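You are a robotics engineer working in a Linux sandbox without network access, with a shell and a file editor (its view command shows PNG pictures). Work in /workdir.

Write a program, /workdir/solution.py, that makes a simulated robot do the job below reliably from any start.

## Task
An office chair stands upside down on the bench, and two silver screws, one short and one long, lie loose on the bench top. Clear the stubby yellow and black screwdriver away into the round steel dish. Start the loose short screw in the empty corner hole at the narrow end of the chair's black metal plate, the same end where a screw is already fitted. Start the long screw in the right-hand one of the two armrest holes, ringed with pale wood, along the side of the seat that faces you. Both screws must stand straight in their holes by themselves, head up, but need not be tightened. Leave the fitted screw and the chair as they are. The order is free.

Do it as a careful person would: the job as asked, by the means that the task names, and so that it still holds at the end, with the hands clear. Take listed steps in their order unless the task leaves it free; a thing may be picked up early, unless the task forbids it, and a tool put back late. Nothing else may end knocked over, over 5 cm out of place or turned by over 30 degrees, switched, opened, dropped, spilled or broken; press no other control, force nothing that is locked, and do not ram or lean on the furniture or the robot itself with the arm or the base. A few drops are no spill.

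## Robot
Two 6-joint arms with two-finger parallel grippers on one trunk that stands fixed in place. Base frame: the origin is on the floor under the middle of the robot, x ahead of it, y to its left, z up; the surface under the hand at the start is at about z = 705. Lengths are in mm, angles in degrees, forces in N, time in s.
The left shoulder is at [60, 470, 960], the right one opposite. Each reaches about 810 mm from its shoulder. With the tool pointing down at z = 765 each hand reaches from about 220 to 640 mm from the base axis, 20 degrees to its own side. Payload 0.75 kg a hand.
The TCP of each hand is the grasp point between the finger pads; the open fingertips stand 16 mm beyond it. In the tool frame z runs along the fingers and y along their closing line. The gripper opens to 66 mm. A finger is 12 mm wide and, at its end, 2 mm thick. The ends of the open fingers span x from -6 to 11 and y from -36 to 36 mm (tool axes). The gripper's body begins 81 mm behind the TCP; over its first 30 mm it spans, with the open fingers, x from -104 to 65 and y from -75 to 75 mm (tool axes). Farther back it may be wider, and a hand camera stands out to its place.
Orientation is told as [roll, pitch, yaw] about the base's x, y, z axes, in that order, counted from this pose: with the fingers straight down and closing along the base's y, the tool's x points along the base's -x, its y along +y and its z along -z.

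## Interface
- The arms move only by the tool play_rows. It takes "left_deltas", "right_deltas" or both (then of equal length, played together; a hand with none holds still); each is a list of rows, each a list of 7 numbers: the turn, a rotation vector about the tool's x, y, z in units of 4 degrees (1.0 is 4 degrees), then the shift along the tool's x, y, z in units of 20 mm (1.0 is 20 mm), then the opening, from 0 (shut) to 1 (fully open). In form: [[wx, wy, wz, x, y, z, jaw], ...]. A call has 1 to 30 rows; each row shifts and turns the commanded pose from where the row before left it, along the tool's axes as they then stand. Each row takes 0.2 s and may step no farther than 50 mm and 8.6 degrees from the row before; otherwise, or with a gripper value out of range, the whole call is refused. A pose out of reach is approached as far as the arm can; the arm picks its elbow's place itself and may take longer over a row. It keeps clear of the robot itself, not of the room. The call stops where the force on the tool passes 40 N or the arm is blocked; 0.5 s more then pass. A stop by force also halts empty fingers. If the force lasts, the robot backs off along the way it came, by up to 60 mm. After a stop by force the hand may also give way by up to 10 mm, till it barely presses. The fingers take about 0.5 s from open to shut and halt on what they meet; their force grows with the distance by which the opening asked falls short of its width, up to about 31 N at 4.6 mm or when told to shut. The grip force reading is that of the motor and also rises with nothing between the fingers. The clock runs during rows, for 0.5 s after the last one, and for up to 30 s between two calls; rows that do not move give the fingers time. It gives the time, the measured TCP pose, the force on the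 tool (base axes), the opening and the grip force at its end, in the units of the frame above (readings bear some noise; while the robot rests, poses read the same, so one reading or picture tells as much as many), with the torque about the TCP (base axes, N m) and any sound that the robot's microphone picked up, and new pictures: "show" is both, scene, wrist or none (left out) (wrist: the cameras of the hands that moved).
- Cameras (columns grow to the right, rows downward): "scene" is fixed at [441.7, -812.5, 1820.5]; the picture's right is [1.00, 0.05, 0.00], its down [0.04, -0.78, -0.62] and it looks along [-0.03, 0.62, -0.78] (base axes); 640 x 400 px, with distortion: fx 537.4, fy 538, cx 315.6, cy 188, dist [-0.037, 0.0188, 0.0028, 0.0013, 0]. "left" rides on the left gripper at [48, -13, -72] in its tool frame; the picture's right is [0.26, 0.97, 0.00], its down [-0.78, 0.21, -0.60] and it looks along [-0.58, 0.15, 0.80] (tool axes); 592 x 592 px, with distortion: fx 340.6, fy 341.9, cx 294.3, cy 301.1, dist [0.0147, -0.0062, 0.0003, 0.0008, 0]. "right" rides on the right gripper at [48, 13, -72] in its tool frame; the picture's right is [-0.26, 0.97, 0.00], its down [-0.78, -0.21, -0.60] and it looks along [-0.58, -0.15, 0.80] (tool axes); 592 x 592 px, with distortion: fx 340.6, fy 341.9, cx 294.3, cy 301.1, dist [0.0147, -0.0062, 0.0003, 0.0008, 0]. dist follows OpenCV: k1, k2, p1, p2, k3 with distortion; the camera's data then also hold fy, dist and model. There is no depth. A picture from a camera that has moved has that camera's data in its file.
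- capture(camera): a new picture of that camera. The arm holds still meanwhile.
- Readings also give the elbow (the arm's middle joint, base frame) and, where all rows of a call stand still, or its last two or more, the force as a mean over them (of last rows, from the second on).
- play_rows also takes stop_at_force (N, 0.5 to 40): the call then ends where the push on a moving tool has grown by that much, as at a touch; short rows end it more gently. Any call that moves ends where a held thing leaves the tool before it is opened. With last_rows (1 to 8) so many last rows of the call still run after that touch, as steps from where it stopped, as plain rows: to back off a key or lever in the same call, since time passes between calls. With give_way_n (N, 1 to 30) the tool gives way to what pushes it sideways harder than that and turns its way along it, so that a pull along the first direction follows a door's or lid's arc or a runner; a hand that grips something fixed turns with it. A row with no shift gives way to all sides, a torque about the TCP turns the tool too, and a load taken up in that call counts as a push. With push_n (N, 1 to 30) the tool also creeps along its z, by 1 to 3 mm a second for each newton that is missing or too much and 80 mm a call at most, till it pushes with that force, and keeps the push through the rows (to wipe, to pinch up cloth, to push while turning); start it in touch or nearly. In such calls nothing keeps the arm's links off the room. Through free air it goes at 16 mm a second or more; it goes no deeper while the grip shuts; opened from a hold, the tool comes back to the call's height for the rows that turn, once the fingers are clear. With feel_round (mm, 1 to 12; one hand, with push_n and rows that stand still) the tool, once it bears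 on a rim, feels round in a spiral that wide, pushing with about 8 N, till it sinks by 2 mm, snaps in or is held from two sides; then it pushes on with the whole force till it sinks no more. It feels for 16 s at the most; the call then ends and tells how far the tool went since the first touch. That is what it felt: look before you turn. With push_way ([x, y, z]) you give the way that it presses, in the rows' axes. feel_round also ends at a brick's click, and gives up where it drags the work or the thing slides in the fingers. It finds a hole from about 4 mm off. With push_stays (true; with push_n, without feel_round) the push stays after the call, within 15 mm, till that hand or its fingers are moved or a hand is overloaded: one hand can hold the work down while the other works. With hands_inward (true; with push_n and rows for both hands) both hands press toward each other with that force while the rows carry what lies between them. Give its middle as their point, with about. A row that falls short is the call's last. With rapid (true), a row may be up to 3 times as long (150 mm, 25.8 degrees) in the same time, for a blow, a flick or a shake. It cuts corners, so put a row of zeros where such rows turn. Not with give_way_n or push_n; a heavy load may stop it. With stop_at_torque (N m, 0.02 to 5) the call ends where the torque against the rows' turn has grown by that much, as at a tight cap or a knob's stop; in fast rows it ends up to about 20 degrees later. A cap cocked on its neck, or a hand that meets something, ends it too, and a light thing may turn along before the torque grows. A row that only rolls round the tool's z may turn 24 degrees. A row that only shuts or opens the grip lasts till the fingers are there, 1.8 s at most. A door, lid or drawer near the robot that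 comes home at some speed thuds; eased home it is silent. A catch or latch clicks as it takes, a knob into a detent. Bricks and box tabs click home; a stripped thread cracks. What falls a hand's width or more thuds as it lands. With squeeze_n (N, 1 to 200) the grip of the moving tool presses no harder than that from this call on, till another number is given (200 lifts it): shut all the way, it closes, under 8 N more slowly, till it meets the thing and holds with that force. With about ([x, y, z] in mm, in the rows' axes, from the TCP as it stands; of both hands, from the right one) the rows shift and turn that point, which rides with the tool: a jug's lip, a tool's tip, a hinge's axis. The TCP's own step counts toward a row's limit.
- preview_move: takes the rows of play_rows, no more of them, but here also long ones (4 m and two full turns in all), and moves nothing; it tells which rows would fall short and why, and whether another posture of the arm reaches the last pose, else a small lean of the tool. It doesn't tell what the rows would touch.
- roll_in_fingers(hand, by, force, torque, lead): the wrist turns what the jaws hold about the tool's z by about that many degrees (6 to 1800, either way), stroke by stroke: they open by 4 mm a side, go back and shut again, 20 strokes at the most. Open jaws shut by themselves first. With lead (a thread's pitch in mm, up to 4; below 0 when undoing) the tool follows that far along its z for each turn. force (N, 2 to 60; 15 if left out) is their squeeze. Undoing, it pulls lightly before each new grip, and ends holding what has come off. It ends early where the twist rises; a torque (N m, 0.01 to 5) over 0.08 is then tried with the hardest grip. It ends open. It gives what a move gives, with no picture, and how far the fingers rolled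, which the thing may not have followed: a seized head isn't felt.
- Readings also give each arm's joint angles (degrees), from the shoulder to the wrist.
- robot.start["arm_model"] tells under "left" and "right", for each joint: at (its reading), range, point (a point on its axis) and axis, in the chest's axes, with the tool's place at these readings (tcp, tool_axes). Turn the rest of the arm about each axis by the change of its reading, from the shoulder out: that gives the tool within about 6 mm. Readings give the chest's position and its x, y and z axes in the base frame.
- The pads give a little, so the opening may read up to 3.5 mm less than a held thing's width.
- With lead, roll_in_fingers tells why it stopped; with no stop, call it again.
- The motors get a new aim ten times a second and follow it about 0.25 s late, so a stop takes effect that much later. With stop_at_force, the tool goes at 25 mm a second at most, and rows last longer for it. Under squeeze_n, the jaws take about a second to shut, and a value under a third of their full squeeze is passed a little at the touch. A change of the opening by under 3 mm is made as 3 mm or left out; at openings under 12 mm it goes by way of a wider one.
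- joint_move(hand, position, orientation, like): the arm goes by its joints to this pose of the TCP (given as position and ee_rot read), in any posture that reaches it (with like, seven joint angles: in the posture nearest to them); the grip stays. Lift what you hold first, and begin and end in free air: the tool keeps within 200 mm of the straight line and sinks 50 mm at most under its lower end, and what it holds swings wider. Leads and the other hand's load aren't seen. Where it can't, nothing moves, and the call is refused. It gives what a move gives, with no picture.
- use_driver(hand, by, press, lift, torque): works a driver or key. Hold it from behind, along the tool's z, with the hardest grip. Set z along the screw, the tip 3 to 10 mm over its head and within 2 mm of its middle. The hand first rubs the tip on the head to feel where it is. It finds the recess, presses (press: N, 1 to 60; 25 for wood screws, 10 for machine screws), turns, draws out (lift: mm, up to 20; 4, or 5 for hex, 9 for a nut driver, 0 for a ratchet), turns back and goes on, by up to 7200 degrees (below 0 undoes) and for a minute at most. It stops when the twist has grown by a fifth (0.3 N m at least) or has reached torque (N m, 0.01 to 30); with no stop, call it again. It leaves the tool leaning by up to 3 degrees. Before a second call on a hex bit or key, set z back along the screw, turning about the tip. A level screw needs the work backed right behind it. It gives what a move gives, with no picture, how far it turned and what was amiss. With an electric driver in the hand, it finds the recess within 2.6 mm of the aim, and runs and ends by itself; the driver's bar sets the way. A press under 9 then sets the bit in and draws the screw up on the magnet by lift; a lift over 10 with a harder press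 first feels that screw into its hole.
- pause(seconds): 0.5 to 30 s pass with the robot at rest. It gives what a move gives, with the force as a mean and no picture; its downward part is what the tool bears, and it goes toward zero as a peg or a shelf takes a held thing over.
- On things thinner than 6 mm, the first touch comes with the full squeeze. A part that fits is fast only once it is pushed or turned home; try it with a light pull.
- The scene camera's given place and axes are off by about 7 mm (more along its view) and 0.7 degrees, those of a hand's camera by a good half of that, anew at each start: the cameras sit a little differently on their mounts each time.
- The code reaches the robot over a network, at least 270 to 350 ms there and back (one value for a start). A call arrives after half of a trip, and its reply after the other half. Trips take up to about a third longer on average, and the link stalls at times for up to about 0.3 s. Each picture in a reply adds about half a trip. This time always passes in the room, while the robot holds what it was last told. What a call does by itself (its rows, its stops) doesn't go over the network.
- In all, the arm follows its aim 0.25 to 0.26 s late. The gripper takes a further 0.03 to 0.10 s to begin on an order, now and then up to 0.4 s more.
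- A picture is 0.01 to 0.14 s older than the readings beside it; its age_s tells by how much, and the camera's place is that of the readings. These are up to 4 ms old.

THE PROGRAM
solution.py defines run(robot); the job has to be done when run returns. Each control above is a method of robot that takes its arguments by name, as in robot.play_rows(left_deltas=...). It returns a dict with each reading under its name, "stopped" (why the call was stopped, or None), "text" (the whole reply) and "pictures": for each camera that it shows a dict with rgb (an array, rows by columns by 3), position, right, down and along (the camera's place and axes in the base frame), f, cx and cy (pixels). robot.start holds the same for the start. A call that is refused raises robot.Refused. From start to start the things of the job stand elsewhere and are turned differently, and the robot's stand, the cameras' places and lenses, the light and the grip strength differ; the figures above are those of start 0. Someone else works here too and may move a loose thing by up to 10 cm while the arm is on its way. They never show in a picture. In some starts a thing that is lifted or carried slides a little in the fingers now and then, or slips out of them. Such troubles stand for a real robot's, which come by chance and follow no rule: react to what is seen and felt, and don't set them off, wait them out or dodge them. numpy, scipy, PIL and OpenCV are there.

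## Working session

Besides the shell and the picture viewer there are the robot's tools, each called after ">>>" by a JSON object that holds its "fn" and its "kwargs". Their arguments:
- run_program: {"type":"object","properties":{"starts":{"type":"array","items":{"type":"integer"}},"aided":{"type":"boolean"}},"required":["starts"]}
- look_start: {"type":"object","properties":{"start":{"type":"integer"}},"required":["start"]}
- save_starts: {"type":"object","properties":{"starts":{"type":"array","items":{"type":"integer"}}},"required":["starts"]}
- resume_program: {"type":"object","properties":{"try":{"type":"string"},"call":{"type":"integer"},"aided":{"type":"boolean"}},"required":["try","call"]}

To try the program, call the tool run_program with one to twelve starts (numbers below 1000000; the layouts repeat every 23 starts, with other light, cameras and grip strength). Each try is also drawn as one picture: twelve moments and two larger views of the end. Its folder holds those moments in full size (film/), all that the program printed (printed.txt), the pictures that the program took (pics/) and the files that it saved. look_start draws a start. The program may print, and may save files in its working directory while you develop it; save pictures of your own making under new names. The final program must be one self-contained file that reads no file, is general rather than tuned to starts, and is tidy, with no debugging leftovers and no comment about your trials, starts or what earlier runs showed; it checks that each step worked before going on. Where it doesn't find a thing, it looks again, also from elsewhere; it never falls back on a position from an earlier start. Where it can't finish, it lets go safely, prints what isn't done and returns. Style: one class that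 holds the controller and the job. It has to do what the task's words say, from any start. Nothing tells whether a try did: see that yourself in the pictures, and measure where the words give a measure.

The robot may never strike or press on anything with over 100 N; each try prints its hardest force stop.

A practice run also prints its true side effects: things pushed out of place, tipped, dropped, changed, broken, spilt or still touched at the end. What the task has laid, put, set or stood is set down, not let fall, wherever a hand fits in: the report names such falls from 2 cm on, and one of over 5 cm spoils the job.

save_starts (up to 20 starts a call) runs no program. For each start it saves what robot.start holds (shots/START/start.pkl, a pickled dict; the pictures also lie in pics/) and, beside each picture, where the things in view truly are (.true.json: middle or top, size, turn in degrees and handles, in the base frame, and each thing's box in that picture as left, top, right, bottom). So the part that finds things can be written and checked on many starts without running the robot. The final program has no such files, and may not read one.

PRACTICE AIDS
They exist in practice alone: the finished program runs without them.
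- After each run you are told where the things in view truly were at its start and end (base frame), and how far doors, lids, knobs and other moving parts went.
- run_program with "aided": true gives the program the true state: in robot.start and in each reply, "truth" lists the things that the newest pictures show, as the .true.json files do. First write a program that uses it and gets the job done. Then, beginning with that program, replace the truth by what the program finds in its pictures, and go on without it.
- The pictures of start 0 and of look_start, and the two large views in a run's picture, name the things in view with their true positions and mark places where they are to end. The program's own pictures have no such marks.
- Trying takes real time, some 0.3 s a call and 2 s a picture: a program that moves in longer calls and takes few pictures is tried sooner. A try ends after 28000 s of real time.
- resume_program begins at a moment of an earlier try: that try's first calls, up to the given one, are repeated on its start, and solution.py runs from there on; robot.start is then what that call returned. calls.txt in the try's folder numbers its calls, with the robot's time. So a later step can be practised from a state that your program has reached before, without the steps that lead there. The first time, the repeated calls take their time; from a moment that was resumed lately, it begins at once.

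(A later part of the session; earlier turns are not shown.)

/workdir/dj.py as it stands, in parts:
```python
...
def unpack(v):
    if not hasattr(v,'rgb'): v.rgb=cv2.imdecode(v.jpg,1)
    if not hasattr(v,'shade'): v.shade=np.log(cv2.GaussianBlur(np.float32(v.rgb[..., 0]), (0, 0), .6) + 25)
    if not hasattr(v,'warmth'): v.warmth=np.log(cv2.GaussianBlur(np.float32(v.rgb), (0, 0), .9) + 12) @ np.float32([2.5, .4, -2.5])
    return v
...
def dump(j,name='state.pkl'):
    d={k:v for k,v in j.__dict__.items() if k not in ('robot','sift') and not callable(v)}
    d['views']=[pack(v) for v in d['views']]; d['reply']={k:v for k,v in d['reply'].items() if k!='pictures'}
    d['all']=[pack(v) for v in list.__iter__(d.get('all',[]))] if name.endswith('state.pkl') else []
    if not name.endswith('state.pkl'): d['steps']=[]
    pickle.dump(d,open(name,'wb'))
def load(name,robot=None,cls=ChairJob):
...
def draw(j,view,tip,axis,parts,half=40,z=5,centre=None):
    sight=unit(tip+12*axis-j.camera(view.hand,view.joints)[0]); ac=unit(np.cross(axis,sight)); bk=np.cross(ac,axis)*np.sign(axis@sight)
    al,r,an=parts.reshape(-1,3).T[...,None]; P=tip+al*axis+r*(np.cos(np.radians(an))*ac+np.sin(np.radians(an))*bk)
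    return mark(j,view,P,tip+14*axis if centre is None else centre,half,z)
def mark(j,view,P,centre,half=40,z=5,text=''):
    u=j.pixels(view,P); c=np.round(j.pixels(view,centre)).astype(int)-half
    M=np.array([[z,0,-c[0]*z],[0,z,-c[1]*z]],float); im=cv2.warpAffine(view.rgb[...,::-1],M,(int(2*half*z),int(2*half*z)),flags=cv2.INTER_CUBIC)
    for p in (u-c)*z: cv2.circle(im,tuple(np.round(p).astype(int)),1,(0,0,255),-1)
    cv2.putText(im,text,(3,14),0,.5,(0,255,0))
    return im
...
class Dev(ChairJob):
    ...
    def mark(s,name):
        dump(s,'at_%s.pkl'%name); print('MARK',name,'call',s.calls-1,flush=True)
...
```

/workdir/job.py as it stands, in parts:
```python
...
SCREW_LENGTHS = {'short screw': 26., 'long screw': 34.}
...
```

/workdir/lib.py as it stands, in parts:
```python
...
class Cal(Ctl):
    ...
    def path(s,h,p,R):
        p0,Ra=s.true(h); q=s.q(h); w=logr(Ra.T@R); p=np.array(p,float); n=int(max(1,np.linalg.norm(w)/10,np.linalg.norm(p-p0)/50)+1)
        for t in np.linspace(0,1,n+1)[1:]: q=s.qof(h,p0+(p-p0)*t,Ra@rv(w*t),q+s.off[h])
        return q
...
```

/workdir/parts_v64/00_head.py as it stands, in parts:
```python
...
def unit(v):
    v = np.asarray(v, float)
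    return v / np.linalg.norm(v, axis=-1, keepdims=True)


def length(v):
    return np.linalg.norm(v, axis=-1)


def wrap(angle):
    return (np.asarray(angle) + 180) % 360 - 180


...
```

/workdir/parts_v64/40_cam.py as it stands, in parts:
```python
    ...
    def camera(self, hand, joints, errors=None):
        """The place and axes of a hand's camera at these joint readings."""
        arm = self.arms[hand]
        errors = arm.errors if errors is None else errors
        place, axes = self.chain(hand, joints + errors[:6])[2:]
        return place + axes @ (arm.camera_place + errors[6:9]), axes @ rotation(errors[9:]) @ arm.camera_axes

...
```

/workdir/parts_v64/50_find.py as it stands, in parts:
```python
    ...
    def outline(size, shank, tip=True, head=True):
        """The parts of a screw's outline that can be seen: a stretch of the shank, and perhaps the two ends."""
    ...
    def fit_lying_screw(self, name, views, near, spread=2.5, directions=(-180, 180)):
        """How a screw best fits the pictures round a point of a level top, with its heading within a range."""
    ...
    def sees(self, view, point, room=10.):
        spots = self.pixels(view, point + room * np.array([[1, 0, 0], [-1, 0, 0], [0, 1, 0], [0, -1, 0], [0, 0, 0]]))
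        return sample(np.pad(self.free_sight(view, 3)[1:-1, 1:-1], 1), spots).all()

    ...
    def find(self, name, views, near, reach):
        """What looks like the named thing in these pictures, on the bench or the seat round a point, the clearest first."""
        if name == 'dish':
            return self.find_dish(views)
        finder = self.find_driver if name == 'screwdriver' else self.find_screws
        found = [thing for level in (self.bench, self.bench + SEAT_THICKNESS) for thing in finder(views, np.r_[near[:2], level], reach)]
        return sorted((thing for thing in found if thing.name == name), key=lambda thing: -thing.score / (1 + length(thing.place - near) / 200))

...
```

```bash
cd /workdir; cat dj.py full.py; cat ov.sh rs.sh si2.sh; cat t94.py; ls runs | tail -15
```

```text
import sys,pickle,time,os
from job import *
import job
np.set_printoptions(suppress=True,linewidth=200,precision=2)
class Fake:
    def __init__(s,start): s.start=start
def pack(v):
    d=dict(v.__dict__); d.pop('shade',None); d.pop('warmth',None)
    if 'jpg' not in d: v.jpg=d['jpg']=cv2.imencode('.jpg',v.rgb,[cv2.IMWRITE_JPEG_QUALITY,98,cv2.IMWRITE_JPEG_SAMPLING_FACTOR,cv2.IMWRITE_JPEG_SAMPLING_FACTOR_444])[1]
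    d.pop('rgb',None); return Record(**d)
def unpack(v):
    if not hasattr(v,'rgb'): v.rgb=cv2.imdecode(v.jpg,1)
    if not hasattr(v,'shade'): v.shade=np.log(cv2.GaussianBlur(np.float32(v.rgb[..., 0]), (0, 0), .6) + 25)
    if not hasattr(v,'warmth'): v.warmth=np.log(cv2.GaussianBlur(np.float32(v.rgb), (0, 0), .9) + 12) @ np.float32([2.5, .4, -2.5])
    return v
class Lazy(list):
    def __getitem__(s,i):
        r=list.__getitem__(s,i); return [unpack(Record(**v.__dict__)) for v in r] if isinstance(i,slice) else unpack(Record(**r.__dict__))
def dump(j,name='state.pkl'):
    d={k:v for k,v in j.__dict__.items() if k not in ('robot','sift') and not callable(v)}
    d['views']=[pack(v) for v in d['views']]; d['reply']={k:v for k,v in d['reply'].items() if k!='pictures'}
    d['all']=[pack(v) for v in list.__iter__(d.get('all',[]))] if name.endswith('state.pkl') else []
    if not name.endswith('state.pkl'): d['steps']=[]
    pickle.dump(d,open(name,'wb'))
def load(name,robot=None,cls=ChairJob):
    j=cls.__new__(cls); j.__dict__.update(pickle.load(open(name,'rb'))); j.sift=cv2.SIFT_create(1200, contrastThreshold=.015); j.robot=robot
    j.views=[unpack(v) for v in j.views]; j.all=Lazy(getattr(j,'all',[]))
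    if not isinstance(getattr(j,'obstacles',None),dict): j.obstacles={}
    for h in getattr(j,'holes',{}).values():
        if not hasattr(h,'stood'): h.stood=None
    for a in j.arms.values():
        if not hasattr(a,'setbacks'): a.setbacks=np.zeros((0,6))
    if getattr(j,'bare_bench',None) is None and hasattr(j,'last_seen'):
        vs=j.views; j.views=vs[:16]; j.bare_bench=j.find_bare_bench(j.last_seen['long screw']); j.views=vs
    if robot is not None:
        j.take_readings(robot.start)
        for a in j.arms.values(): a.command=a.joints+[0,-.9,0,0,0,0]
    return j
def draw(j,view,tip,axis,parts,half=40,z=5,centre=None):
    sight=unit(tip+12*axis-j.camera(view.hand,view.joints)[0]); ac=unit(np.cross(axis,sight)); bk=np.cross(ac,axis)*np.sign(axis@sight)
    al,r,an=parts.reshape(-1,3).T[...,None]; P=tip+al*axis+r*(np.cos(np.radians(an))*ac+np.sin(np.radians(an))*bk)
    return mark(j,view,P,tip+14*axis if centre is None else centre,half,z)
def mark(j,view,P,centre,half=40,z=5,text=''):
    u=j.pixels(view,P); c=np.round(j.pixels(view,centre)).astype(int)-half
    M=np.array([[z,0,-c[0]*z],[0,z,-c[1]*z]],float); im=cv2.warpAffine(view.rgb[...,::-1],M,(int(2*half*z),int(2*half*z)),flags=cv2.INTER_CUBIC)
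    for p in (u-c)*z: cv2.circle(im,tuple(np.round(p).astype(int)),1,(0,0,255),-1)
    cv2.putText(im,text,(3,14),0,.5,(0,255,0))
    return im
def view_of(j,path,width=66):
    import json
    d=json.load(open(path[:-4]+'.json')); hand='left' if 'left' in os.path.basename(path) else 'right'; arm=j.arms[hand]
    R=rotation(rotation_vector(np.c_[d['right'],d['down'],d['along']]))@arm.camera_axes.T; p=np.array(d['position'])-R@arm.camera_place
    d['rgb']=cv2.imread(path)[...,::-1].copy(); v=j.view_from(hand,d); v.joints=j.joints_for(hand,p,R); v.width=width
    return v
import contextlib,traceback,functools
def short(x):
    if isinstance(x,Record):
        if hasattr(x,'rgb'): return '<view %s %s>'%(x.hand,getattr(x,'n',''))
        return '{'+' '.join('%s=%s'%(k,short(v)) for k,v in x.__dict__.items() if k not in ('axes','thing','hold','bank','opening','width','eye','across','rods'))+'}'
    if isinstance(x,(list,tuple)): return '['+', '.join(short(v) for v in x[:4])+(',..' if len(x)>4 else '')+']'
    if isinstance(x,np.ndarray): return np.array2string(x,precision=2 if np.abs(x).max(initial=0)<2 else 1,separator=',').replace(' ','') if x.ndim==1 and x.size<8 else '<arr>'
    if isinstance(x,(float,np.floating)): return '%.2f'%x
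    return str(x)
TRACE='survey find locate locate_hole plan_transfer pick_up carry lay_down put_back clear_driver plan_insertions lay_handy take_screw hover aim_at creep sink find_tip set_in leave_standing straddle see_again inspect start_screw come_down find_hole sight_head set_jaws calibrate find_dish take_out insert seat'.split()
class Dev(ChairJob):
    depth=0
    def __init__(s,robot):
        s.all=Lazy(); s.calls=0; s.steps=[]; super().__init__(robot)
    def take_readings(s,reply):
        super().take_readings(reply); s.calls+=1
        if reply.get('stopped'): print('  '*s.depth+'!!STOP',reply['stopped'],flush=True)
    def view_from(s,hand,picture):
        v=super().view_from(hand,picture); v.n=len(s.all); v.errors=s.arms[hand].errors; v.truth=s.reply.get('truth'); v.call=s.calls-1; s.all.append(pack(v)); return v
    def travel(s,hand,goal):
        r=super().travel(hand,goal)
        if not r: print('  '*s.depth+'!!travel failed',hand,short(goal),short(s.joints(hand)),flush=True)
        return r
    point=np.zeros(3)
    def nudge(s,hand,offset,point=np.zeros(3),*a):
        s.point=point; s.busy=True; r=super().nudge(hand,offset,point,*a); s.busy=False; s.steps.append((s.calls-1,hand,offset,s.pose(hand),s.where(hand,point),s.arms[hand].command-s.arms[hand].joints)); return r
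    def play(s,hand,rows,**o):
        r=super().play(hand,rows,**o)
        if len(rows)==1 and not o: s.steps.append((s.calls-1,hand,None,s.pose(hand),s.where(hand,s.point),None))
        return r
    def mark(s,name):
        dump(s,'at_%s.pkl'%name); print('MARK',name,'call',s.calls-1,flush=True)
def traced(name):
    f=getattr(ChairJob,name)
    def g(s,*a,**k):
        d=s.depth; s.depth+=1; t=time.time(); big=name in('locate','locate_hole','pick_up','set_in','inspect','lay_handy','clear_driver','start_screw','take_out')
        if big: print('  '*d+'>%s %s @%d'%(name,short(a[0]) if a and isinstance(a[0],str) else '',s.calls-1),flush=True)
        try: r=f(s,*a,**k)
        finally: s.depth=d
        args={'find':a[:2],'find_hole':a[1:2],'fit_upright_screw':a[1:2],'come_down':a[1:2],'sink':a[1:2],'aim_at':a[2:3],'steer_over':a[1:2],'set_jaws':a[1:2]}.get(name,())
        print('  '*d+'%s%s = %s @%d %.0fs'%(name,short(args) if args else '',short(r),s.calls-1,time.time()-t),flush=True); return r
    return g
for n in TRACE:
    if hasattr(ChairJob,n): setattr(Dev,n,traced(n))
def dev_run(robot,body,state=None):
    t=time.time()
    with contextlib.redirect_stdout(open('log.txt','w')):
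        j=load(state,robot,Dev) if state else Dev(robot)
        if state: j.calls-=1; j.depth=0
        try: body(j)
        except Exception: traceback.print_exc(file=sys.stdout)
        sys.stdout.flush()
    print('%.0f s'%(time.time()-t)); dump(j)

def truth(j,names=('short screw','long screw')):
    for v in j.all[::-1][:1]:
        print('TRUTH',[(t['name'],t['centre'],t.get('tilt')) for t in (v.truth or []) if t['name'] in names and abs(t['centre'][2]-779)>1.5],flush=True)
_insp=Dev.inspect
def insp(s,name):
    r=_insp(s,name); truth(s,(name,)); return r
Dev.inspect=insp
_rel=Dev.let_go
def rel(s,plan,hold):
    s.cur=(plan,hold); s.mark('c%d'%(s.calls-1)); return _rel(s,plan,hold)
Dev.let_go=rel
_att=Dev.attempt
def att(s,step,*a):
    r=_att(s,step,*a); print('ATTEMPT',a,r); s.mark('c%d'%(s.calls-1)); return r
Dev.attempt=att

_si=Dev.set_in
def si(s,plan,hold):
    s.cur=(plan,hold); s.mark('c%d'%(s.calls-1)); return _si(s,plan,hold)
Dev.set_in=si
_hov=Dev.hover
def hov(s,plan,hold,spot):
    r=_hov(s,plan,hold,spot); v=s.all[-1]; p,R=s.pose(plan.hand)
    t=[t for t in v.truth or [] if t['name']==hold.name and t['centre'][2]>795]
    print('  '*s.depth+'HOLD',short(hold.tip),short(hold.axis),*[('true tilt %d c %s'%(t['tilt'],short((t['centre']-p)@R))) for t in t]); return r
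Dev.hover=hov

class Cap(Exception): pass
_play=Dev.play
def capped(s,hand,rows,**o):
    if s.calls>getattr(s,'cap',2400): raise Cap()
    return _play(s,hand,rows,**o)
Dev.play=capped

def walls_of(s,hand,hole):
    w=s.chair.heading+BORE_TURN; first=w+90*((bearing(s.arms[hand].shoulder-hole.place)-w)//90); W=heading(first+np.array([0,90]))
    back=-hole.stood.plan.axes[:,2]
    return np.r_[W[np.argsort(-W@back)],[UP]]
def stage(s,tag):
    plan,hold=s.cur; hole=s.holes[hold.name]; W=walls_of(s,plan.hand,hole); t=None
    if 'truth' in s.reply or getattr(s,'aided',0):
        s.aided=1; v=s.photograph(plan.hand); t=[(t['centre'],t['tilt']) for t in v.truth if t['name']==hold.name and t['centre'][2]>783]
    print('REL',tag,short(W@(s.where(plan.hand,hold.grip)-hole.place)),'t%d z%d'%(t[0][1],t[0][0][2]) if t else '',flush=True)
_dh=Dev.draw_head
def dh(s,hand,hold,goal,ways):
    if len(ways)==1: stage(s,'in '+hold.name[0])
    _dh(s,hand,hold,goal,ways); s.opening_next=len(ways)==2
Dev.draw_head=dh
_sj=Dev.set_jaws
def sj(s,hand,opening,*a):
    if getattr(s,'opening_next',0): s.opening_next=False; stage(s,'floor')
    return _sj(s,hand,opening,*a)
Dev.set_jaws=sj
_insp2=Dev.inspect
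def insp2(s,name):
    r=_insp2(s,name); hole=s.holes[name]; t=[t['tilt'] for t in s.all[-1].truth or [] if t['name']==name and t['centre'][2]>783]
    if r is not None: print('REL seen',short(np.degrees(walls_of(s,hole.stood.plan.hand,hole)[:2]@r)),'t%d'%t[0] if t else '',flush=True)
    return r
Dev.inspect=insp2
import sys; sys.path.insert(0,'/workdir')
from dj import *
def run(robot): dev_run(robot,lambda j: j.work())
# compact overview: one token per event
python3 - $1 ${2:-0} ${3:-99999} <<'P'
import sys,re
out='';lo,hi=int(sys.argv[2]),int(sys.argv[3]);call=0;n=0
for l in open(sys.argv[1]+'/log.txt'):
    m=re.search(r'@(\d+)',l); call=int(m.group(1)) if m else call; l=l.strip()
    if not lo<=call<=hi: continue
    if l.startswith('>start_screw'): out+='\n[%s @%d]'%(l.split()[1],call)
    elif l.startswith('>clear_driver'): out+='\n[driver @%d]'%call
    elif l.startswith('>lay_handy'): out+=' handy'
    elif l.startswith('pick_up ='): out+=' pickNONE@%d'%call if '= None' in l else ' pick'
    elif l.startswith('carry = False'): out+=' carryFALSE@%d'%call
    elif l.startswith('>set_in'): n=0; c0=call
    elif l.startswith('sink['): n+=1
    elif l.startswith('set_in ='): out+=' %s(%d)@%d-%d'%('IN' if 'True' in l else 'MISS',n,c0,call)
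    elif l.startswith('put_back'): out+=' back'
    elif l.startswith('>take_out'): out+=' out'
    elif l.startswith('inspect ='):
        m=re.search(r'\[(.*?),(.*?),',l); out+=' see%s'%('%.0f'%(57.3*(float(m.group(1))**2+float(m.group(2))**2)**.5) if m else 'NONE')
    elif l.startswith('TRUTH'):
        m=re.search(r', \[(.*?)\], (\d+)',l); out+='/t%s'%(m.group(2) if int(m.group(2))<23 and float(m.group(1).split(',')[2])<798 else m.group(2)+'['+m.group(1).replace('.0','').replace(' ','')+']') if m else ''
    elif l.startswith('!!'): out+=' %s@%d'%(l[:22],call)
    elif l.startswith('ATTEMPT') and not l.endswith('None'): out+=' FAIL:'+l.split(')',1)[1]
    elif l.startswith('The ') or 'Error' in l: out+='\n'+l
print(out)
P
grep "^REL" $1/log.txt | sed 's/REL //' | paste -sd' ' | sed 's/in \([sl]\) /\n\1 /g' | cut -c1-150
# compact view of set_in between calls
python3 - "$@" <<'P'
import sys,re
lo,hi=int(sys.argv[2]),int(sys.argv[3]); call=0; out=''
for l in open(sys.argv[1]+'/log.txt'):
    m=re.search(r'@(\d+)',l); call=int(m.group(1)) if m else call; l=l.strip()
    if not lo<=call<=hi: continue
    if l.startswith('hover'): out+='\n@%d v%s'%(call,re.search(r'(\d+)>|None',l).group(0).strip('>'))
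    elif l.startswith('find_tip'): clar=l.split('], ')[1][:4]
    elif l.startswith('HOLD'): out+=' '+clar+' '+l.split()[1]+' '+('t'+l.split()[5] if 'true' in l else '')
    elif l.startswith('find_hole'): out+=' hole '+(re.search(r'place=(.*)}',l).group(1).replace('score=','') if 'place' in l else 'None')
    elif l.startswith('sink['):
        a=re.findall(r'\[([-\d.,]+)\]',l)
        if len(a)==2:
            p,q=[[float(x) for x in s.split(',')] for s in a]; out+=' sink %s'%[round(y-x,1) for x,y in zip(p,q)]
    elif l.startswith(('set_in =','!!')): out+=' '+l[:30]
print(out)
P
import sys
from dj import *
j=load('runs/%s/state.pkl'%sys.argv[1]); name=sys.argv[2]+' screw'; lo,hi=int(sys.argv[3]),int(sys.argv[4])
last=None
for v in list.__iter__(j.all):
    if lo<=v.call<=hi:
        t=[(t['centre'],t.get('tilt')) for t in (v.truth or []) if t['name']==name and abs(t['centre'][2]-779)>1.5]
        if t and str(t)!=last: print(v.call,v.n,v.hand,t); last=str(t)
        elif t: print(v.call,end=' ')
063_start77
063_start79
063_start80
063_start81
063_start90
064_start101
064_start103
064_start105
064_start106
064_start92
064_start93
064_start94
064_start95
064_start96
064_start97
```

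```bash
cd /workdir; ls runs/064_start95 | head -40; sh ov.sh runs/064_start95 | cut -c1-1800 | head -60
```

```text
at_c111.pkl
at_c157.pkl
at_c218.pkl
at_c236.pkl
at_c35.pkl
at_c357.pkl
at_c453.pkl
at_c559.pkl
at_c643.pkl
at_c650.pkl
at_c717.pkl
at_c721.pkl
at_c728.pkl
at_c804.pkl
at_c805.pkl
calls.txt
film
film.png
log.txt
pics
printed.txt
solution.py
state.pkl

[driver @35] pick
[short @111] pick IN(2)@157-218 see4/t5
[long @236] handy pick pick IN(3)@357-453 seeNONE/t82[514,-79,789] handy pickNONE@499 FAIL: the long screw was not found
[driver @559] pickNONE@570 pick
[short @643] see6/t5
[long @650] seeNONE/t82[514,-79,789] FAIL: the long screw was not found
[driver @717]
[short @721] see5/t5
[long @728] seeNONE/t82[514,-79,789] handy pickNONE@750 FAIL: the long screw was not found
The long screw is not started: the long screw was not found.
```

```bash
cd /workdir; sh si2.sh runs/064_start95 357 453; python3 t94.py 064_start95 long 340 560; awk '/@357/{f=1} f{print} /@560/{exit}' runs/064_start95/log.txt | cut -c1-210 | head -150
```

```text
@363 v53 0.48 [27.6,-1.7,33.2] t2 hole [506.8,-62.6,781.7] 2.02 sink [-0.1, 1.8, -1.4]
@406 v56 0.44 [27.7,-1.9,33.1] t1 hole [509.3,-63.3,780.3] 1.88 sink [1.3, -0.6, 2.2]
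@429 v59 0.45 [27.8,-1.8,33.] t1 hole [505.8,-62.2,782.5] 1.92 sink [0.3, -0.1, -2.1] set_in = True @453 138s
352 50 left [([325.0, 93.0, 710.0], 84)]
359 51 left [([513.0, -67.0, 833.0], 2)]
361 52 left [([513.0, -68.0, 825.0], 3)]
363 53 left [([511.0, -66.0, 813.0], 2)]
402 54 left [([512.0, -66.0, 826.0], 1)]
404 55 left [([512.0, -66.0, 821.0], 1)]
406 56 left [([511.0, -68.0, 809.0], 1)]
425 57 left [([507.0, -64.0, 827.0], 1)]
427 58 left [([511.0, -68.0, 827.0], 1)]
429 59 left [([509.0, -66.0, 811.0], 1)]
454 60 left [([507.0, -65.0, 802.0], 2)]
474 61 left [([508.0, -63.0, 802.0], 5)]
480 62 left [([514.0, -79.0, 789.0], 82)]
482 486 488 490 492 496 502 505 507 509 511 513 515 517 519 522 524 526 528 530 532 535 537 539 541 543 545 548 550 552 554 557 559     carry = True @357 7s
  take_screw = [{hand=left place=[502.5,-59.7,817.8] cost=1.65 entry=[56.5,50.9,57.7,-43.6,34.1,59.2] grip=[2.4,-0.,11.3] berth=18.00}, {name=long screw grip=[2.3,-0.,11.3] measured=False axis=[-0.76,-0.,-0.65]
MARK c357 call 357
  >set_in  @357
      find_tip = [[509.2,-64.8,791.7], 0.50] @363 0s
      find_tip = [[509.2,-64.8,791.7], 0.48] @363 0s
    hover = <view left 53> @363 10s
    HOLD [27.6,-1.7,33.2] [-0.76,0.05,-0.65] true tilt 2 c [10.,-1.9,21.]
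    find_hole[<view left 53>] = {way=[0.77,-0.27,-0.58] place=[506.8,-62.6,781.7] score=2.02} @364 0s
      sink[[518.8,-62.6,781.7]] = [518.7,-60.8,780.3] @399 49s
    come_down[[518.8,-62.6,781.7]] = [518.7,-60.8,780.3] @399 51s
      find_tip = [[509.9,-65.2,787.], 0.44] @406 0s
      find_tip = [[509.9,-65.2,787.], 0.44] @406 0s
    hover = <view left 56> @406 10s
    HOLD [27.7,-1.9,33.1] [-0.76,0.06,-0.65] true tilt 1 c [9.4,-2.7,20.6]
    find_hole[<view left 56>] = {way=[0.8,-0.26,-0.54] place=[509.3,-63.3,780.3] score=1.88} @407 0s
    sink[[509.,-63.1,780.3]] = [510.3,-63.7,782.5] @422 19s
      find_tip = [[507.4,-63.7,789.6], 0.45] @429 0s
      find_tip = [[507.4,-63.7,789.6], 0.45] @429 0s
    hover = <view left 59> @429 9s
    HOLD [27.8,-1.8,33.] [-0.77,0.06,-0.64] true tilt 1 c [9.8,-2.,21.2]
    find_hole[<view left 59>] = {way=[0.8,-0.25,-0.54] place=[505.8,-62.2,782.5] score=1.92} @430 0s
    sink[[504.9,-61.8,782.5]] = [505.2,-61.9,780.4] @453 32s
  set_in = True @453 138s
MARK c453 call 453
REL in l [0.,-0.2,29.9] t2 z802
  set_jaws[0] = 11.80 @465 2s
  set_jaws[0] = 12.20 @466 2s
  set_jaws[0] = 12.20 @467 2s
  sink[[505.,-61.,810.1]] = [505.,-60.6,809.8] @473 2s
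REL floor [1.1,1.4,27.2] t5 z802
  set_jaws[26] = 26.20 @475 2s
  set_jaws[66.00] = 66.00 @478 1s
  >inspect long screw @478
    sight_head = {way=[0.47,-0.72,-0.52] normal=[0.87,0.25,0.44] score=0.25} @486 0s
    sight_head = {way=[0.85,0.14,-0.5] normal=[-0.5,0.48,-0.72] score=0.07} @486 0s
    sight_head = {way=[0.51,0.64,-0.57] normal=[-0.55,0.75,0.35] score=0.05} @486 0s
  inspect = None @486 18s
TRUTH [('long screw', [514.0, -79.0, 789.0], 82)]
    plan_insertions = [{hand=right place=[498.9,-63.7,818.7] cost=1.02 entry=[52.3,35.2,87.5,-64.8,32.9,89.5] grip=[2.4,-0.,11.3] berth=18.00}, {hand=left place=[499.4,-59.1,818.7] cost=1.54 entry=[56.8,50.3,58
    >locate dish @486
        find_dish = [{name=dish place=[272.,-54.,705.] score=0.61}] @488 1s
      find[dish, [<view right 65>]] = [{name=dish place=[272.,-54.,705.] score=0.61}] @488 1s
    locate = {name=dish place=[272.,-54.,705.] score=0.61} @488 7s
    >locate long screw @488
      find[long screw, [<view right 66>]] = [] @490 1s
      find[long screw, [<view right 67>]] = [{name=long screw place=[511.8,-77.5,785.] heading=295.51 score=0.18 tip=[519.1,-92.7,788.] axis=[-0.43,0.9,0.11] grip=[505.4,-64.,791.6]}] @492 1s
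    locate = {name=long screw place=[511.8,-77.5,785.] heading=295.51 score=0.18 tip=[519.1,-92.7,788.] axis=[-0.43,0.9,0.11] grip=[505.4,-64.,791.6]} @492 13s
    >lay_handy  @492
      plan_transfer = [{hand=right place=[502.3,-64.5,805.8] cost=4.20 entry=[39.6,44.9,54.5,9.5,66.4,-79.9]}, {hand=right place=[352.2,-204.9,726.1] cost=4.98 entry=[47.3,26.6,104.,-12.2,56.5,129.7]}] @492 2s
      >pick_up  @492
        set_jaws[30.00] = 30.00 @494 1s
          see_again = None @496 2s
        straddle = None @496 3s
        set_jaws[30.00] = 30.00 @497 1s
        set_jaws[66.00] = 66.00 @499 1s
      pick_up = None @499 15s
    lay_handy = None @499 19s
    >locate dish @499
        find_dish = [{name=dish place=[272.,-54.,705.] score=0.60}] @502 1s
      find[dish, [<view right 69>]] = [{name=dish place=[272.,-54.,705.] score=0.60}] @502 1s
    locate = {name=dish place=[272.,-54.,705.] score=0.60} @502 9s
    >locate long screw @502
      find[long screw, [<view right 70>]] = [] @505 1s
      find[long screw, [<view right 71>]] = [] @507 1s
      find[long screw, [<view right 72>, <view right 73>, <view right 74>, <view right 75>,..]] = [{name=long screw place=[510.7,-78.2,785.1] heading=-55.16 score=0.14 tip=[520.4,-92.,788.1] axis=[-0.57,0.82,0.
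      find[long screw, [<view right 84>]] = [] @535 1s
      find[long screw, [<view right 85>]] = [] @537 1s
      find[long screw, [<view right 86>, <view right 87>, <view right 88>, <view right 89>,..]] = [{name=long screw place=[512.1,-78.5,783.4] heading=119.02 score=0.23 tip=[503.9,-63.7,786.4] axis=[0.48,-0.87,0
      find[long screw, [<view right 94>]] = [] @557 1s
      find[long screw, [<view right 95>]] = [] @559 1s
ATTEMPT ('long screw',) the long screw was not found
MARK c559 call 559
>clear_driver  @559
  >locate dish @559
      find_dish = [{name=dish place=[272.,-56.,705.] score=0.59}] @561 1s
    find[dish, [<view right 96>]] = [{name=dish place=[272.,-56.,705.] score=0.59}] @561 1s
  locate = {name=dish place=[272.,-56.,705.] score=0.59} @561 8s
  >locate screwdriver @561
    find[screwdriver, [<view right 97>]] = [{name=screwdriver place=[267.6,-72.6,705.] heading=296 score=4.03 grip=[267.6,-72.6,720.5]}] @563 0s
  locate = {name=screwdriver place=[267.6,-72.6,705.] heading=296 score=4.03 grip=[267.6,-72.6,720.5]} @563 5s
  plan_transfer = [{hand=right place=[266.2,-69.9,725.2] cost=1.65 entry=[58.3,28.3,101.,14.4,45.1,-67.4]}, {hand=right place=[290.4,-60.9,730.2] cost=0.02 entry=[65.6,32.9,91.3,-14.6,54.7,89.]}] @563 0s
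  >pick_up  @563
    set_jaws[54.00] = 54.00 @565 1s
      see_again = None @567 2s
    straddle = None @567 3s
    set_jaws[54.00] = 54.00 @568 2s
    set_jaws[66.00] = 66.00 @570 1s
  pick_up = None @570 15s
  >locate dish @570
      find_dish = [{name=dish place=[272.,-54.,705.] score=0.60}] @573 1s
    find[dish, [<view right 99>]] = [{name=dish place=[272.,-54.,705.] score=0.60}] @573 1s
  locate = {name=dish place=[272.,-54.,705.] score=0.60} @573 9s
  >locate screwdriver @573
    find[screwdriver, [<view right 100>]] = [{name=screwdriver place=[267.6,-71.1,705.] heading=296 score=4.01 grip=[267.6,-71.1,720.5]}] @575 0s
  locate = {name=screwdriver place=[267.6,-71.1,705.] heading=296 score=4.01 grip=[267.6,-71.1,720.5]} @575 5s
  plan_transfer = [{hand=right place=[269.2,-74.6,723.8] cost=1.89 entry=[57.6,28.1,101.7,14.6,44.7,111.7]}, {hand=right place=[261.5,-60.1,728.8] cost=0.26 entry=[61.1,38.1,81.8,6.6,70.4,28.4]}] @575 0s
  >pick_up  @575
    set_jaws[54.00] = 54.00 @577 1s
      see_again = {name=screwdriver place=[267.6,-71.1,705.] heading=296 score=3.76 grip=[267.6,-71.1,720.5]} @579 1s
        sink[[269.2,-74.6,723.8]] = [268.8,-74.4,724.] @603 24s
      come_down[[269.2,-74.6,723.8]] = [268.8,-74.4,724.] @603 26s
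    straddle = {name=screwdriver place=[267.6,-71.1,705.] heading=296 score=3.76 grip=[267.6,-71.1,720.5]} @603 28s
    set_jaws[0] = 29.80 @604 3s
  pick_up = {name=screwdriver grip=[2.7,0.,4.2] measured=False} @606 39s
  carry = True @608 7s
  find_dish = [{name=dish place=[268.,-58.,705.] score=0.16}] @609 1s
      sink[[257.5,-64.1,728.8]] = [256.8,-65.4,725.6] @636 29s
    come_down[[257.5,-64.1,728.8]] = [256.8,-65.4,725.6] @636 32s
    set_jaws[45.00] = 44.90 @637 2s
    set_jaws[66.00] = 65.80 @639 1s
  lay_down = None @639 36s
  >locate dish @639
      find_dish = [{name=dish place=[266.,-56.,705.] score=0.61}] @641 1s
    find[dish, [<view right 103>]] = [{name=dish place=[266.,-56.,705.] score=0.61}] @641 1s
  locate = {name=dish place=[266.,-56.,705.] score=0.61} @641 5s
  >locate screwdriver @641
    find[screwdriver, [<view right 104>]] = [{name=screwdriver place=[261.3,-68.4,705.] heading=212 score=4.47 grip=[261.3,-68.4,720.5]}] @643 0s
  locate = {name=screwdriver place=[261.3,-68.4,705.] heading=212 score=4.47 grip=[261.3,-68.4,720.5]} @643 6s
clear_driver = None @643 138s
ATTEMPT () None
MARK c643 call 643
>start_screw short screw @643
  >inspect short screw @643
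    sight_head = {way=[0.57,0.65,-0.5] normal=[-0.76,0.65,-0.03] score=0.19} @650 0s
    sight_head = {way=[0.51,-0.7,-0.5] normal=[0.84,0.53,0.1] score=0.22} @650 0s
    sight_head = {way=[0.85,-0.04,-0.53] normal=[0.01,1.,-0.07] score=0.25} @650 0s
    sight_head = {way=[0.57,0.65,-0.5] normal=[-0.76,0.65,-0.03] score=0.19} @650 0s
    sight_head = {way=[0.51,-0.7,-0.5] normal=[0.83,0.56,0.06] score=0.23} @650 0s
    sight_head = {way=[0.85,-0.04,-0.53] normal=[0.02,1.,-0.05] score=0.28} @650 0s
  inspect = [-0.09,0.04,1.] @650 22s
TRUTH [('short screw', [640.0, 80.0, 793.0], 5)]
REL seen [5.4,1.3] t5
start_screw = None @650 23s
ATTEMPT ('short screw',) None
MARK c650 call 650
>start_screw long screw @650
  >inspect long screw @650
    sight_head = {way=[0.48,-0.72,-0.5] normal=[0.87,0.33,0.36] score=0.16} @658 0s
    sight_head = {way=[0.87,0.03,-0.49] normal=[0.31,0.74,0.59] score=0.04} @658 0s
    sight_head = {way=[0.54,0.62,-0.56] normal=[-0.41,0.78,0.47] score=0.06} @658 0s
  inspect = None @658 22s
TRUTH [('long screw', [514.0, -79.0, 789.0], 82)]
    plan_insertions = [{hand=right place=[498.9,-63.7,818.7] cost=1.02 entry=[52.3,35.2,87.5,-64.8,32.9,89.5] grip=[2.4,-0.,11.3] berth=18.00}, {hand=left place=[499.4,-59.1,818.7] cost=1.54 entry=[56.8,50.3,58
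    >locate dish @658
        find_dish = [{name=dish place=[266.,-58.,705.] score=0.58}] @660 1s
      find[dish, [<view right 111>]] = [{name=dish place=[266.,-58.,705.] score=0.58}] @660 1s
    locate = {name=dish place=[266.,-58.,705.] score=0.58} @660 8s
    >locate long screw @660
      find[long screw, [<view right 112>]] = [] @663 1s
```

```bash
cd /workdir; cat > t103.py <<'E'
import sys
from dj import *
j=load('runs/%s/state.pkl'%sys.argv[1]); c=np.array(eval(sys.argv[2]),float); ims=[]
for n in eval(sys.argv[3]):
    v=j.all[n]; ims.append(mark(j,v,c[None],c,int(sys.argv[4]) if len(sys.argv)>4 else 80,2,str(n)))
while len(ims)%4: ims.append(ims[0]*0)
cv2.imwrite('m.png',np.vstack([np.hstack(ims[k:k+4]) for k in range(0,len(ims),4)]))
E
python3 t103.py 064_start95 "[512,-77,788]" "[66,67,68,70,71,84,85,94]"
```

```text
(no output)
```

View /workdir/m.png

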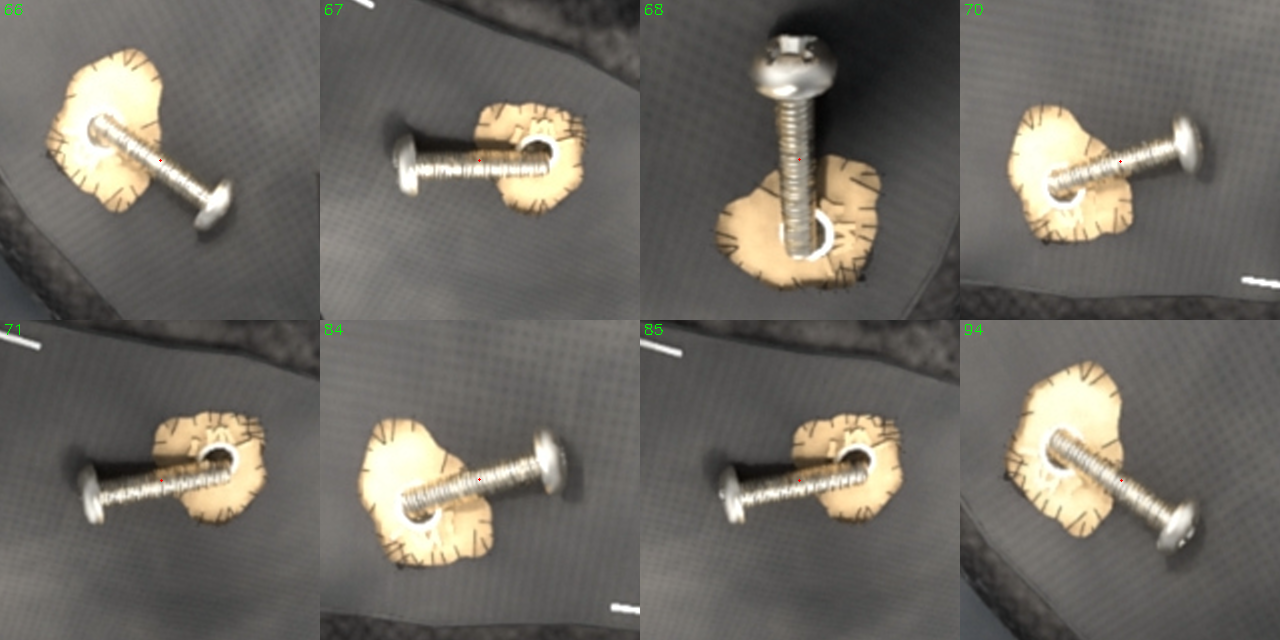

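```bash
cd /workdir; cat > t104.py <<'E'
import sys,glob
from dj import *
out=[]
for r in sorted(glob.glob('runs/06[0-4]_start*')+glob.glob('runs/05[5-9]_start*')):
    if not os.path.exists(r+'/state.pkl'): continue
    try: j=load(r+'/state.pkl')
    except Exception as e: print(r,e); continue
    if j.chair is None: continue
    k=0; seen={}
    for v in list.__iter__(j.all):
        for t in v.truth or []:
            if t['name'] in SCREW_LENGTHS and t.get('tilt',0)>70 and 786<t['centre'][2]<796 and v.width>25:
                c=np.array(t['centre'],float); eye=j.camera(v.hand,v.joints)[0]
                key=(t['name'],tuple(np.round(c/4)))
                if length(eye-c)<200 and unit(eye-c)[2]>.6 and seen.get(key,0)<6:
                    u=unpack(Record(**v.__dict__))
                    if j.sees(u,c,20):
                        seen[key]=seen.get(key,0)+1; out.append((r,v.n,t)); k+=1
    print(r,k,[ (a[0][0],np.array(a[1])*4,n) for a,n in seen.items()],flush=True)
pickle.dump(out,open('onseat.pkl','wb')); print(out[-1])
E
python3 t104.py 2>&1 | cut -c1-250
```

```text
runs/055_start25 0 []
runs/055_start26 0 []
runs/055_start28 6 [('l', array([ 396., -188.,  788.]), 6)]
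runs/055_start32 0 []
runs/056_start28 0 []
runs/057_start28 0 []
runs/058_start28 0 []
runs/059_start1 0 []
runs/059_start13 0 []
runs/059_start6 0 []
runs/059_start7 0 []
runs/060_start1 7 [('s', array([600.,  72., 792.]), 6), ('s', array([536.,  80., 792.]), 1)]
runs/060_start13 0 []
runs/060_start17 0 []
runs/060_start5 2 [('l', array([ 376., -200.,  792.]), 2)]
runs/061_start1 0 []
runs/061_start14 0 []
runs/061_start17 0 []
runs/061_start5 0 []
runs/062_start1 0 []
runs/062_start17 0 []
runs/062_start2 0 []
runs/062_start5 0 []
runs/063_start69 0 []
runs/063_start73 0 []
runs/063_start77 0 []
runs/063_start79 0 []
runs/063_start80 0 []
runs/063_start81 0 []
runs/063_start90 0 []
runs/064_start101 0 []
runs/064_start103 0 []
runs/064_start105 0 []
runs/064_start106 0 []
runs/064_start92 0 []
runs/064_start93 6 [('s', array([572.,  80., 792.]), 6)]
runs/064_start94 0 []
runs/064_start95 6 [('l', array([512., -80., 788.]), 6)]
runs/064_start96 0 []
runs/064_start97 0 []
('runs/064_start95', 71, {'name': 'long screw', 'centre': [514.0, -79.0, 789.0], 'size': [13.0, 13.0, 34.0], 'yaw': -176.0, 'tilt': 82, 'foot_top_z': [778.0, 801.0]})
```

```bash
cd /workdir; cat > t105.py <<'E'
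import sys
from dj import *
data=pickle.load(open('onseat.pkl','rb')); last=None; W=eval(sys.argv[1]); ims=[]
for r,n,t in data:
    if r!=last: j=load(r+'/state.pkl'); last=r; j.obstacles={}
    v=j.all[n]; c=np.array(t['centre'],float); near=np.r_[c[:2],j.bench+80]
    if W: v.shade=np.log(np.maximum(cv2.GaussianBlur(np.float32(v.rgb),(0,0),.6)@np.float32(W),0)+25)
    f=j.fit_lying_screw(t['name'],[v],near,5.); g=j.find(t['name'],[v],near,130)
    print(r[5:],n,'fit %.2f h%4d d%.0f'%(f.score,wrap(f.heading),length((f.place-c)[:2])),' find',['%.2f h%d d%.0f'%(x.score,wrap(x.heading),length((x.place-c)[:2])) for x in g],flush=True)
    ims.append(draw(j,v,f.tip,f.axis,j.outline(SCREW_LENGTHS[t['name']],(1.5,SCREW_LENGTHS[t['name']]-7)),70,1.3))
while len(ims)%7: ims.append(ims[0]*0)
cv2.imwrite('m.png',np.vstack([np.hstack(ims[k:k+7]) for k in range(0,len(ims),7)]))
E
python3 t105.py None > o1.txt; python3 t105.py "[-1,0,2]" > o2.txt; paste -d'|' o1.txt <(cut -d' ' -f3- o2.txt) | cut -c1-200
```

```text
055_start28 512 fit 0.13 h-146 d6  find ['0.12 h48 d169']|fit 0.12 h  30 d6  find ['0.12 h48 d169']
055_start28 513 fit 0.21 h  31 d7  find []|fit 0.28 h-146 d5  find []
055_start28 518 fit 0.26 h-146 d6  find ['0.14 h-113 d175']|fit 0.26 h-151 d5  find ['0.14 h-113 d175']
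055_start28 534 fit 0.13 h-145 d5  find []|fit 0.17 h-139 d6  find []
055_start28 539 fit 0.21 h-147 d6  find ['0.13 h28 d14']|fit 0.19 h-148 d6  find []
055_start28 542 fit 0.11 h  34 d6  find ['0.13 h-141 d170']|fit 0.15 h-153 d5  find ['0.13 h-141 d170']
060_start1 471 fit 0.36 h-175 d8  find ['0.17 h-48 d104']|fit 0.29 h-176 d8  find ['0.17 h-176 d74', '0.17 h-41 d103']
060_start1 474 fit 0.36 h-175 d7  find []|fit 0.33 h-177 d7  find []
060_start1 483 fit 0.37 h-173 d8  find ['0.16 h-52 d104']|fit 0.33 h-174 d8  find ['0.18 h-38 d104']
060_start1 486 fit 0.29 h-175 d5  find ['0.29 h-175 d5']|fit 0.27 h-176 d4  find ['0.27 h179 d5']
060_start1 489 fit 0.12 h 178 d6  find []|fit 0.13 h-178 d6  find []
060_start1 491 fit 0.35 h-174 d8  find ['0.13 h-58 d105']|fit 0.28 h-175 d8  find ['0.14 h-58 d105']
060_start1 513 fit 0.31 h  51 d5  find ['0.31 h51 d5']|fit 0.22 h  51 d5  find ['0.22 h51 d5']
060_start5 384 fit 0.16 h  56 d7  find ['0.15 h52 d165']|fit 0.16 h  36 d9  find ['0.15 h52 d165']
060_start5 385 fit 0.18 h-117 d6  find ['0.18 h48 d5']|fit 0.22 h  41 d7  find []
064_start93 61 fit 0.25 h  82 d6  find ['0.25 h82 d6']|fit 0.21 h -84 d6  find ['0.21 h-84 d6']
064_start93 62 fit 0.36 h  80 d4  find ['0.35 h80 d4']|fit 0.26 h  76 d3  find ['0.26 h76 d3', '0.17 h10 d90']
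064_start93 65 fit 0.19 h -97 d2  find ['0.17 h31 d8']|fit 0.21 h  75 d5  find ['0.17 h33 d10']
064_start93 66 fit 0.36 h  82 d4  find ['0.36 h82 d4', '0.38 h18 d172']|fit 0.31 h  81 d4  find ['0.31 h81 d4', '0.36 h20 d172']
064_start93 67 fit 0.24 h  81 d9  find ['0.32 h82 d7']|fit 0.19 h  80 d9  find ['0.22 h82 d7']
064_start93 70 fit 0.24 h -96 d2  find []|fit 0.25 h  85 d3  find ['0.25 h85 d3']
064_start95 64 fit 0.22 h -65 d3  find ['0.17 h-80 d2']|fit 0.13 h  99 d7  find []
064_start95 66 fit 0.11 h -57 d7  find []|fit 0.22 h 103 d4  find []
064_start95 67 fit 0.18 h -64 d3  find []|fit 0.18 h -51 d4  find []
064_start95 68 fit 0.16 h 126 d7  find []|fit 0.27 h 102 d3  find ['0.27 h102 d3']
064_start95 70 fit 0.11 h 107 d3  find []|fit 0.23 h 103 d4  find []
064_start95 71 fit 0.16 h 109 d3  find []|fit 0.22 h -56 d3  find []
```

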